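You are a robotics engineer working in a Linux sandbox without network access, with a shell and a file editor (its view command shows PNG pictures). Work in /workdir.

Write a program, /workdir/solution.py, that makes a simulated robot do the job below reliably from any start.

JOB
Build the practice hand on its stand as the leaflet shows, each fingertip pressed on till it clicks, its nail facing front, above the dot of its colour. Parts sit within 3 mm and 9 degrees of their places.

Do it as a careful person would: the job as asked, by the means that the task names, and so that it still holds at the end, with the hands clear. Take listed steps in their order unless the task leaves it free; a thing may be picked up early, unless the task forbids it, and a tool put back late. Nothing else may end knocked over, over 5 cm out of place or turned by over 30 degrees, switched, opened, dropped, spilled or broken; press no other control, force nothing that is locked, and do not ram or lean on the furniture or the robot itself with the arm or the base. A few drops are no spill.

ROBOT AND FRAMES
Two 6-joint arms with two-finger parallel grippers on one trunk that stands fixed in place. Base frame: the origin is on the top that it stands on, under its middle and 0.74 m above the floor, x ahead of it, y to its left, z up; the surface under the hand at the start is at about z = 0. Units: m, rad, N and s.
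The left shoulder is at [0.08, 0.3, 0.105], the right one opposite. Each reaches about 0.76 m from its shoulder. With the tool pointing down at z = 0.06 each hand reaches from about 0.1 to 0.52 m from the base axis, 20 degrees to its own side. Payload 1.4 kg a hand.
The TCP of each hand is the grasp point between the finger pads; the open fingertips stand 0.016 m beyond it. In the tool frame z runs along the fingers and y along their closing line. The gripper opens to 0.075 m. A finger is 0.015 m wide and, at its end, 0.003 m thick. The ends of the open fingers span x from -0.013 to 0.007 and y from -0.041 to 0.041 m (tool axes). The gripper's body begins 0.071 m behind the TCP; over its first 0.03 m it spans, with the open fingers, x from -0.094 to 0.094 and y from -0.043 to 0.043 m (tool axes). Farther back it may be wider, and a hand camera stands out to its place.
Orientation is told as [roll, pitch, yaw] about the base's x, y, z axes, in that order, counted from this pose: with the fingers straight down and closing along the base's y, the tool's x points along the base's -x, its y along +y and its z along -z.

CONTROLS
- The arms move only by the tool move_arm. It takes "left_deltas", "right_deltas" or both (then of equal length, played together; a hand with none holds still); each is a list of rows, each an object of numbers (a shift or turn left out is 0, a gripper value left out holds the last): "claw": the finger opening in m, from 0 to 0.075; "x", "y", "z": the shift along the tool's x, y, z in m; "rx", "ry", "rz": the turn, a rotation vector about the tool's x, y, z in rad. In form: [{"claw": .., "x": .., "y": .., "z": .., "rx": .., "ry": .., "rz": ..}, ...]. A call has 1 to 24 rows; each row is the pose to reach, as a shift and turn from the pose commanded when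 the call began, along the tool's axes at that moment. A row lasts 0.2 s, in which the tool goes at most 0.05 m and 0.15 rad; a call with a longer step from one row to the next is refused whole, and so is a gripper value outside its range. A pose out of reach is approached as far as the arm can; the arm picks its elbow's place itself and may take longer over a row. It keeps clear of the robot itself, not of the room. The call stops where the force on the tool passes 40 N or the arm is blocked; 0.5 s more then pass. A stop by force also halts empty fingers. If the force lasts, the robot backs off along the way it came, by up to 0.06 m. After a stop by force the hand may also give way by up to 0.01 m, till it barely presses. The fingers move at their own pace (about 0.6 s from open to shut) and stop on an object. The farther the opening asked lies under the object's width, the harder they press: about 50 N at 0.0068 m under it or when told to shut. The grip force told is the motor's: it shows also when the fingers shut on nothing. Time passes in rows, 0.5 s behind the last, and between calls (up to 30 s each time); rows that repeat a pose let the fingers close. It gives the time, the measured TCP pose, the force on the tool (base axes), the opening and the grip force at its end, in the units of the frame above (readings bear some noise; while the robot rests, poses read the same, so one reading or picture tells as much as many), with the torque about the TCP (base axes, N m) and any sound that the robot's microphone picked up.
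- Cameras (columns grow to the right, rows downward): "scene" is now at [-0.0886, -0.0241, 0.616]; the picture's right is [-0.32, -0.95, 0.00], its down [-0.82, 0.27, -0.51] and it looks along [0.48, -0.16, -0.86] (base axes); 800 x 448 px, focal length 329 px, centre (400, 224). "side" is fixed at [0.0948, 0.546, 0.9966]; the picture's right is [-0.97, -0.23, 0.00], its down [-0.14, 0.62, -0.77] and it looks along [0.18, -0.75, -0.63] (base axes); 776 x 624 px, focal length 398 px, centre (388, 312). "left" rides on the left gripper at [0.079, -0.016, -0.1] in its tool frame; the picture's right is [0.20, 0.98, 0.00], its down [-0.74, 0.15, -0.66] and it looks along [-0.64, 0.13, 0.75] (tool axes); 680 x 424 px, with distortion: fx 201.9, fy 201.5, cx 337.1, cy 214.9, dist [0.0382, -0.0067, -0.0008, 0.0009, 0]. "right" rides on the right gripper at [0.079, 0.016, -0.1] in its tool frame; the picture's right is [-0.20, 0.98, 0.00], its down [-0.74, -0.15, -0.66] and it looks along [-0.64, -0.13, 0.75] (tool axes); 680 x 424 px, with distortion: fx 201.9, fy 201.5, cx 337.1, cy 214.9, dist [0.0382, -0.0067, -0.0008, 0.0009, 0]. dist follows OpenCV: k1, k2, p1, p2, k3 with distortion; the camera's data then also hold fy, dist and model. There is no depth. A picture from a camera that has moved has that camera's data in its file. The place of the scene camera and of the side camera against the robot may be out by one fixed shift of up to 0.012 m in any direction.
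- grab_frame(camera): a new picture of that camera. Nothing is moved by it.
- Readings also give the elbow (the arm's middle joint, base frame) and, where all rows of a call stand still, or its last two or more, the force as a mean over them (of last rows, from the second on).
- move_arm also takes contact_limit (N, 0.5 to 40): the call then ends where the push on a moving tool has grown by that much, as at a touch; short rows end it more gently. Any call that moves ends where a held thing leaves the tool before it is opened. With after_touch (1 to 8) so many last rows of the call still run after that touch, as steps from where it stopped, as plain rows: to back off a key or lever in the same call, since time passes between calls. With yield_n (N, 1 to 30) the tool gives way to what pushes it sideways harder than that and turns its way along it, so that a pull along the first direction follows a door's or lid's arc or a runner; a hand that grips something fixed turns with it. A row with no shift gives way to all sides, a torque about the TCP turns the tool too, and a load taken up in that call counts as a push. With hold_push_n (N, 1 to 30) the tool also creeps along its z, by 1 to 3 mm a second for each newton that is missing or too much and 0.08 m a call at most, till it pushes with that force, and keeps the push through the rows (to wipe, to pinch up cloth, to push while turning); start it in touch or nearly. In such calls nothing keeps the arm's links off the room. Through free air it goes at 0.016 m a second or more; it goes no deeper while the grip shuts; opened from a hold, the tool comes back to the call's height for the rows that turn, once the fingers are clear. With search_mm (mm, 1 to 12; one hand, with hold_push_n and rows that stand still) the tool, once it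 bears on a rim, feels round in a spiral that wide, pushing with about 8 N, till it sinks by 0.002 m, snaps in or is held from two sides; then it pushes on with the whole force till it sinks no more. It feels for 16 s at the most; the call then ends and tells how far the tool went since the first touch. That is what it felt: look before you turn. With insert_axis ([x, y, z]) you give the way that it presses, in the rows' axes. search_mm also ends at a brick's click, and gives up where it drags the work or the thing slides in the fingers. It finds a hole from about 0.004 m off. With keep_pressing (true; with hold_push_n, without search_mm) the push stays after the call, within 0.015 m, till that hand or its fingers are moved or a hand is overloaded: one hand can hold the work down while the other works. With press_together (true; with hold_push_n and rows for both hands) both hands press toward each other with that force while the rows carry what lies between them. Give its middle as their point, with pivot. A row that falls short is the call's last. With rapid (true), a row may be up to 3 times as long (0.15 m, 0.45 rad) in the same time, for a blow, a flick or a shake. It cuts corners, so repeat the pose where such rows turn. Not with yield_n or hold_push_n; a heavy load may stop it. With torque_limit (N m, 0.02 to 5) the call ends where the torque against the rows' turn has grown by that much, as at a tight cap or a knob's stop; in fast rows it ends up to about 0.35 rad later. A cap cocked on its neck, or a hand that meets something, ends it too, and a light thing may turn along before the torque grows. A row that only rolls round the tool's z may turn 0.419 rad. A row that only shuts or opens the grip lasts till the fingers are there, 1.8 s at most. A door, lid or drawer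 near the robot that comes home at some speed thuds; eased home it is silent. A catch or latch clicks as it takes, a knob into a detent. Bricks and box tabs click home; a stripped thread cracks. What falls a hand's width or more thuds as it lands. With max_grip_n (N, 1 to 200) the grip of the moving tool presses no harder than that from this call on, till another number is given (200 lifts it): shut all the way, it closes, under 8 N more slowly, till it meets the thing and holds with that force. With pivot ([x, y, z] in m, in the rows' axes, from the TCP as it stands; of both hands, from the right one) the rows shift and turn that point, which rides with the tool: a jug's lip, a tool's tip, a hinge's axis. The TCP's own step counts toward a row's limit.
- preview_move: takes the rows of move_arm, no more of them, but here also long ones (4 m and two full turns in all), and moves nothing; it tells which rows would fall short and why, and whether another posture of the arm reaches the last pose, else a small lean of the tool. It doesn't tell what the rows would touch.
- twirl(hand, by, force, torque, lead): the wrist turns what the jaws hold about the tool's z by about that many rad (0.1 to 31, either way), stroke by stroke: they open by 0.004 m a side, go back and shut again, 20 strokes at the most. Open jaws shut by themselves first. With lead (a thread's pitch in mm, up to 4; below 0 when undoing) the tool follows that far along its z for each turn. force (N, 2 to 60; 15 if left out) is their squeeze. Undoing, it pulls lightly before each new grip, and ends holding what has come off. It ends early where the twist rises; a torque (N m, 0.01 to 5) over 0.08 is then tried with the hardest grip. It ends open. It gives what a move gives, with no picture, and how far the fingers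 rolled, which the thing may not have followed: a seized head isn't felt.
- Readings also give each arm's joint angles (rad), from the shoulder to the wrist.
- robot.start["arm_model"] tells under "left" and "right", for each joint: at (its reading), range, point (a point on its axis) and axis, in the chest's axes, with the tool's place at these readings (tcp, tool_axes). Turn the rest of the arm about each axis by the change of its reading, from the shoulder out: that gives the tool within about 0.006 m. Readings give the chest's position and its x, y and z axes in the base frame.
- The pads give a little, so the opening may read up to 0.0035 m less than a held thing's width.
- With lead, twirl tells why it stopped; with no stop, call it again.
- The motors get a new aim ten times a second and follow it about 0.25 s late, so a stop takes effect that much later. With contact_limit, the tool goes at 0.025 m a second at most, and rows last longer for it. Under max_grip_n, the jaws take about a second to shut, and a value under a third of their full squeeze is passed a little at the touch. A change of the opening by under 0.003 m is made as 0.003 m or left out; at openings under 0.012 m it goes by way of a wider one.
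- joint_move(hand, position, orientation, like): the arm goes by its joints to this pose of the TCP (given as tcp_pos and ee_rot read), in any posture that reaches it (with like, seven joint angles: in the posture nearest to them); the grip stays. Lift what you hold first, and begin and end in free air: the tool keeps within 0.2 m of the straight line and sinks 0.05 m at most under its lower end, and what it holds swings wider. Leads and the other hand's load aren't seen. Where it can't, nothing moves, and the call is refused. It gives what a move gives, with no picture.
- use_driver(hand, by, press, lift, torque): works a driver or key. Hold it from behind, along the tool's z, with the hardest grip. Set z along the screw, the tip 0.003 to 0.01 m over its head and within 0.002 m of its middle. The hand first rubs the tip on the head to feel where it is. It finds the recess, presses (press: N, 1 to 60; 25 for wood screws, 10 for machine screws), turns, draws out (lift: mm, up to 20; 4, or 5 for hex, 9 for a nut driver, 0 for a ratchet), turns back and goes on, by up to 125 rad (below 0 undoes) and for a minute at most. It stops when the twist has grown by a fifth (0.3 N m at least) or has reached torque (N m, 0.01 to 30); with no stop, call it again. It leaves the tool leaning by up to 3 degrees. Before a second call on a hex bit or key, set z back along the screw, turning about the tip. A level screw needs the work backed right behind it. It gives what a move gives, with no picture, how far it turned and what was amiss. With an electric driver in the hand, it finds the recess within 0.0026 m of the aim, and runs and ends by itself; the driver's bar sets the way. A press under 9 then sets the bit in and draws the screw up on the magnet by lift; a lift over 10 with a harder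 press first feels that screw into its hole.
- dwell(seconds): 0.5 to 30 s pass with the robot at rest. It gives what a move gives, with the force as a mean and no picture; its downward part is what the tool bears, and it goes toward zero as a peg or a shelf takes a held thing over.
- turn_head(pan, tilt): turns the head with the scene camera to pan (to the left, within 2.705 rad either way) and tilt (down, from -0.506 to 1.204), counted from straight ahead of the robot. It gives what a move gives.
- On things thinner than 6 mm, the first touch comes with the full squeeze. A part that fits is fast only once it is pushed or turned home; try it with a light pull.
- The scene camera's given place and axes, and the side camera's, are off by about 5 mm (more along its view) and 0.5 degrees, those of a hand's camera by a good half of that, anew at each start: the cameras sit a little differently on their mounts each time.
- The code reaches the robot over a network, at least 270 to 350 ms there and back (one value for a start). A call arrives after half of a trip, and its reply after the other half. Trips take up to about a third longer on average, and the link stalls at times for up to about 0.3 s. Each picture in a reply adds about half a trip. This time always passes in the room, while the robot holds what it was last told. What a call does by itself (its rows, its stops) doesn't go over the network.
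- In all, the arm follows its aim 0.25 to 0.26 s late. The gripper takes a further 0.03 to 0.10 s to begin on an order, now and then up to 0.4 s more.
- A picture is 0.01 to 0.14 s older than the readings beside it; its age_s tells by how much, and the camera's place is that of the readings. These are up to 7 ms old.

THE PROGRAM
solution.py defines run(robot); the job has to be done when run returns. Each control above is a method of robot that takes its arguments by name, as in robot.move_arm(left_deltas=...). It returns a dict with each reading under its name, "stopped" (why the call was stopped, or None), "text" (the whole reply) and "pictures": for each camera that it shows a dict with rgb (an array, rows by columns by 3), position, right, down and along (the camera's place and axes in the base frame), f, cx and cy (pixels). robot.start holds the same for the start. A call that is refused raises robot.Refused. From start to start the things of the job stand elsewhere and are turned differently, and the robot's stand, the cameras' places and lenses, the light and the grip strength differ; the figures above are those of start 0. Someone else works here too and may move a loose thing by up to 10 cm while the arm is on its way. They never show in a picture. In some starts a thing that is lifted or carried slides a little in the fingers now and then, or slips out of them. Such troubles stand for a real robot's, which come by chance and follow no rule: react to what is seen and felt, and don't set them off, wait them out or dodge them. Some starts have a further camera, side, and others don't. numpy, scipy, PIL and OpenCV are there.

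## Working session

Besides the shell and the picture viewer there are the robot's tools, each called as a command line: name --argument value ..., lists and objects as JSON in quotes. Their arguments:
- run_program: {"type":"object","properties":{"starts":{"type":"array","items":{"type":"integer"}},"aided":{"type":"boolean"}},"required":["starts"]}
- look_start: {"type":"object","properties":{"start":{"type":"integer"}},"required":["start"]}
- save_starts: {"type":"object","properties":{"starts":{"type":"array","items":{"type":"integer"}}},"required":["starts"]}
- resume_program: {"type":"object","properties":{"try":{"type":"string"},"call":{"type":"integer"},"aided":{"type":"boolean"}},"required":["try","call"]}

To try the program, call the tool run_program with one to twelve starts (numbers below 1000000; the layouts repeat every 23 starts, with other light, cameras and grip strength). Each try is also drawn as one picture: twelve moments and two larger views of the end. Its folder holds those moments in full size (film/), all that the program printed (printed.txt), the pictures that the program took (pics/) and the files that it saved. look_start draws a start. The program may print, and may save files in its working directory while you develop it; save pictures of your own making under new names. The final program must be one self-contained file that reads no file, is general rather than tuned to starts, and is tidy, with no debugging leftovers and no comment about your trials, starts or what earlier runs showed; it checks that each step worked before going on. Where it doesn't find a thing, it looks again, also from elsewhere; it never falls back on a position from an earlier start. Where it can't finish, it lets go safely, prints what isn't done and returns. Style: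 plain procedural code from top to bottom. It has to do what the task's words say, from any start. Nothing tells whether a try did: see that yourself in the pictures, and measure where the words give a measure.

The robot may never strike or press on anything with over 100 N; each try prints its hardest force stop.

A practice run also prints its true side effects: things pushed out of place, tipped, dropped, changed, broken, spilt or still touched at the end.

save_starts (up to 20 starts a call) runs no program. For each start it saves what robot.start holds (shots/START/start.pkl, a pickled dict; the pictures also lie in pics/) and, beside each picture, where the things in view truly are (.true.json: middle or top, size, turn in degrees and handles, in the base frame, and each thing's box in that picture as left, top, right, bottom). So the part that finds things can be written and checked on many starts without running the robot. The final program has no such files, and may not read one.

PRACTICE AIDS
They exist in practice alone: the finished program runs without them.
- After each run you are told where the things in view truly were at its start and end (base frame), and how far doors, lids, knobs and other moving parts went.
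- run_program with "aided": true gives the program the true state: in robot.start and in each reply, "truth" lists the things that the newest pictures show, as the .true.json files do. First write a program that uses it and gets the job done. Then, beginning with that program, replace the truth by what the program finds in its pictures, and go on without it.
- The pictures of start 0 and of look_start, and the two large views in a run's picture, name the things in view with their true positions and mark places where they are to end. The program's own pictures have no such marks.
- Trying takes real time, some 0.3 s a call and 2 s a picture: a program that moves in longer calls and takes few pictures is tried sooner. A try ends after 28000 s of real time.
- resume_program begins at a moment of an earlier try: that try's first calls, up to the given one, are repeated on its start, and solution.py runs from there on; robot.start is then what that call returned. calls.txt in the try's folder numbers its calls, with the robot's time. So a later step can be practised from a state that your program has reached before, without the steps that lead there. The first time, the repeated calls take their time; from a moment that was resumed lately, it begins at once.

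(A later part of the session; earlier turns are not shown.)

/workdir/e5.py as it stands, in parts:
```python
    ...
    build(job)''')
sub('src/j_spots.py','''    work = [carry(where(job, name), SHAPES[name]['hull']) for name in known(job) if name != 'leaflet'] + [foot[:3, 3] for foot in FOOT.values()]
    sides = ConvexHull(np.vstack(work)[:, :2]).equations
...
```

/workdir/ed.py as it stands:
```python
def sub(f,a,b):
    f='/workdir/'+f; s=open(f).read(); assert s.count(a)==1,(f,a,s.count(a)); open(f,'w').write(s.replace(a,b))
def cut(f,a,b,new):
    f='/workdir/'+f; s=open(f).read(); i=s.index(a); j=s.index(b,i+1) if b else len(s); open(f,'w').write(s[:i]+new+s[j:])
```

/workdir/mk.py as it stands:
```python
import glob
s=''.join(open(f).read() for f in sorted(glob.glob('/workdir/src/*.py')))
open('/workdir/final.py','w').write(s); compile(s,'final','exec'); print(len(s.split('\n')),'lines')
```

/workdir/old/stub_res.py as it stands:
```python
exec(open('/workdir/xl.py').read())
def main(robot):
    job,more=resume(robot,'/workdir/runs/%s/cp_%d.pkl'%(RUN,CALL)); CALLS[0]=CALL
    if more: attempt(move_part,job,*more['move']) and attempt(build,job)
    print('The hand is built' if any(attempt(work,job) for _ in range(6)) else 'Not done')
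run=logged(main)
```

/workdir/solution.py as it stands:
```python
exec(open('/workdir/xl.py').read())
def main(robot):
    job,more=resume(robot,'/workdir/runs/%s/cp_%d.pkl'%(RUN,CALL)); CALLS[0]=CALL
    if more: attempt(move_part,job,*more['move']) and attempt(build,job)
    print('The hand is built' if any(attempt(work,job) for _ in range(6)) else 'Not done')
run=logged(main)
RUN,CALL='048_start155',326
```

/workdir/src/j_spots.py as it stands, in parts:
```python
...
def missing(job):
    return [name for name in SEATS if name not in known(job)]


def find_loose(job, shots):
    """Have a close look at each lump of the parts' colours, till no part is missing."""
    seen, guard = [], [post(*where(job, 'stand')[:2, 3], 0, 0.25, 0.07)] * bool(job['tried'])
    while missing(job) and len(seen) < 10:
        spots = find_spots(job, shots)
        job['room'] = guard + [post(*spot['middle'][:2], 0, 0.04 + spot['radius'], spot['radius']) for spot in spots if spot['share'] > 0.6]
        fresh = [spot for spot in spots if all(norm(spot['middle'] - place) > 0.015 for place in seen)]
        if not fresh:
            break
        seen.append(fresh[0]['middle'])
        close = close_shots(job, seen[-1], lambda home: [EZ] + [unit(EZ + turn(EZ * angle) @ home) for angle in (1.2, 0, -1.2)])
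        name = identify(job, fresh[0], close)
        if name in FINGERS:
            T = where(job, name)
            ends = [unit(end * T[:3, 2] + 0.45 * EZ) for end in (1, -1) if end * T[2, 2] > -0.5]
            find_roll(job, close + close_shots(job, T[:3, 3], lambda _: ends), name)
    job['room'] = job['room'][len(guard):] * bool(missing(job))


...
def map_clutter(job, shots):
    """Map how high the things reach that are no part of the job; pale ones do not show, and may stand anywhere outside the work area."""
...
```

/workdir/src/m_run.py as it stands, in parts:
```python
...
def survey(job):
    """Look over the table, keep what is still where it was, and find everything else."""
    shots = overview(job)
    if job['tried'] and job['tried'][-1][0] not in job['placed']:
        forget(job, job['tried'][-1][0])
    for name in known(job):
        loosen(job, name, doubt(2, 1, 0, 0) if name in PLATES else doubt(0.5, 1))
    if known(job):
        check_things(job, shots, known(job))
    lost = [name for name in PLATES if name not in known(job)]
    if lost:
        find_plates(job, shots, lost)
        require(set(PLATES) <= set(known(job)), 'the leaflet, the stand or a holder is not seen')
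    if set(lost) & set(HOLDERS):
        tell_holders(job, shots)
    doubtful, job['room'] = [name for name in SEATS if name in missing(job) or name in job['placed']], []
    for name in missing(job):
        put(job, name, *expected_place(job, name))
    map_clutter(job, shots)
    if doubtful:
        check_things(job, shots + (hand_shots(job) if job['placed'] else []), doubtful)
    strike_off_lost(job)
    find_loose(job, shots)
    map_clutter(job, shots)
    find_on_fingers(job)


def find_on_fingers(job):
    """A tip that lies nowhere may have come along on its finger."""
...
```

```bash
cd /workdir && (cat old/stub_res.py; echo "RUN,CALL='049_start155',1185") > solution.py; cat dv.py; head -3 runs/049_start155/calls.txt; sed -n 1183,1187p runs/049_start155/calls.txt | cut -c1-150
```

```text
"dev loader: execs src pieces + drawing helpers"
import glob,pickle,sys,time,json,os
for _f in sorted(glob.glob('/workdir/src/*.py')): exec(compile(open(_f).read(),_f,'exec'))
np.set_printoptions(precision=3,suppress=True,linewidth=220)
def draw(view,lines,z=2,crop=None,txt=None):
    im=(np.clip(view['rgb'][:,:,::-1]*.85,0,1)**.8*255).astype(np.uint8)
    x0=y0=0
    if crop is not None:
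        x0,y0,w,h=[int(c) for c in crop]; x0=int(np.clip(x0,0,im.shape[1]-w)); y0=int(np.clip(y0,0,im.shape[0]-h)); im=im[y0:y0+h,x0:x0+w]
    im=cv2.resize(im,None,fx=z,fy=z,interpolation=cv2.INTER_CUBIC)
    for l in (lines.values() if isinstance(lines,dict) else lines):
        for i,uv in enumerate(l['uv']):
            c=(0,220,0) if 'weight' not in l or l['weight'][i]>.2 else (0,0,255)
            p=((uv-[x0,y0]+0.5)*z-0.5)
            if z>=2.5: cv2.circle(im,(int(p[0]*16),int(p[1]*16)),12,c,-1,cv2.LINE_AA,4)
            else: cv2.circle(im,(int(round(p[0])),int(round(p[1]))),0,c,-1)
    if txt is not None: cv2.putText(im,str(txt),(5,20),0,0.55,(0,0,255),2)
    return im
def tile(ims,n,path):
    ims=list(ims)
    while len(ims)%n: ims.append(ims[0]*0)
    cv2.imwrite(path,np.vstack([np.hstack(ims[i:i+n]) for i in range(0,len(ims),n)]))
TN={'hand stand':'stand','practice little finger':'little finger','practice finger':'finger','practice long finger':'long finger','practice thumb':'thumb','wrist piece':'wrist','palm piece':'palm','finger holder':'finger holder','palm holder':'palm holder',**{c+' fingertip':c+' tip' for c in('red','pink','yellow','teal','blue')}}
def true_poses(things):
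    "upright things only are right"
    out={}
    for t in things:
        n=TN.get(t['name'])
        if 'leaflet' in t['name']: out['leaflet']=pose(turn(EZ*t['yaw']*DEG),[*t['centre'][:2],.024])@shift(.123,-.0444,0)
        if n is None: continue
        c=np.array(t['centre']); R=turn(EZ*t['yaw']*DEG)
        z=PLATES[n]*MM if n in PLATES else t['foot_top_z'][0]+(0 if n in TIPS else .016 if n=='wrist' else .02 if n=='palm' else .014)
        T=pose(R,[c[0],c[1],z])
        if n=='palm': T=T@shift(-0.0126,0,0)
        if n=='finger': out.setdefault('_f',[]).append(T)
        elif t['tilt']<12: out[n]=T
    if 'finger holder' in out:
        for T in out.get('_f',[]): out['index finger' if (inverse(out['finger holder'])@T)[0,3]>0 else 'ring finger']=T
    out.pop('_f',0)
    return out
def seed_truth(job,things,spread=1.):
    TP=true_poses(things)
    for n in PLATES:
        if n in TP: put(job,n,None,TP[n],doubt(spread,spread/2,0.05,0.1))
    for n,T in TP.items():
        if n in PLATES: continue
        on,S=STORES[n]
        if on not in TP: continue
        if norm((TP[on]@S)[:3,3]-T[:3,3])<.004: put(job,n,on,S,doubt(.4,1.5,.7,.2))
        else: put(job,n,None,T,doubt(1.5,3,5 if n=='wrist' else 1,1))
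1 0.9 s joint_move
2 4.5 s move_arm
3 9.4 s move_arm
1183 3196.0 s grab_frame
1184 3202.6 s move_arm
1185 3208.0 s move_arm
1186 3213.4 s move_arm
1187 3213.7 s grab_frame
```

resume_program --try "049_start155" --call 1185 --aided true

```text
start 155: the program ran to its end; ended at 3597 s after 129 calls; force stops 0; side effects: none; picture: runs/050_start155/film.png
truly, at the start (base frame, m): hand stand middle [0.403, -0.253, 0.012], turned 156.0 degrees; practice little finger middle [0.12, -0.127, 0.033], turned 135.0 degrees; wrist piece middle [0.604, -0.438, 0.033], turned 139.0 degrees; palm piece middle [0.535, -0.517, 0.055], turned 139.0 degrees; practice finger middle [0.175, -0.182, 0.041], turned 135.0 degrees; practice long finger middle [0.093, -0.1, 0.047], turned 135.0 degrees; practice finger middle [0.065, -0.072, 0.041], turned 135.0 degrees; practice thumb middle [0.058, -0.147, 0.026], turned 167.0 degrees; blue fingertip middle [0.228, -0.074, 0.024], turned -157.0 degrees; teal fingertip middle [0.136, -0.001, 0.034], turned 135.0 degrees; yellow fingertip middle [0.275, -0.114, 0.024], turned 90.0 degrees; pink fingertip middle [0.164, -0.029, 0.034], turned 135.0 degrees; red fingertip middle [0.191, -0.056, 0.034], turned 135.0 degrees; palm holder middle [0.568, -0.48, 0.01], turned 139.0 degrees; practice hand leaflet middle [0.266, -0.583, 0.133], turned 141.0 degrees; finger holder middle [0.156, -0.092, 0.012], turned 135.0 degrees
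truly, at the end (base frame, m): hand stand middle [0.403, -0.253, 0.012], turned 156.0 degrees; practice little finger middle [0.43, -0.273, 0.163], turned -23.0 degrees; wrist piece middle [0.4, -0.261, 0.037], turned 157.0 degrees; palm piece middle [0.388, -0.255, 0.097], turned 157.0 degrees; practice finger middle [0.409, -0.265, 0.171], turned 156.0 degrees; practice long finger middle [0.389, -0.256, 0.177], turned -23.0 degrees; practice finger middle [0.369, -0.247, 0.171], turned -23.0 degrees; practice thumb middle [0.344, -0.236, 0.129], turned -23.0 degrees; blue fingertip middle [0.43, -0.273, 0.201], turned 158.0 degrees; teal fingertip middle [0.409, -0.265, 0.216], turned 158.0 degrees; yellow fingertip middle [0.39, -0.256, 0.228], turned 155.0 degrees; pink fingertip middle [0.37, -0.247, 0.217], turned 158.0 degrees; red fingertip middle [0.344, -0.236, 0.165], turned 159.0 degrees; practice hand leaflet middle [0.266, -0.583, 0.133], turned 141.0 degrees
truly, parts that move: nail drill bit turns from 0 (shut) to 360 (open) degrees: -0 at the start, -0 to -0 on the way, -0 at the end
```

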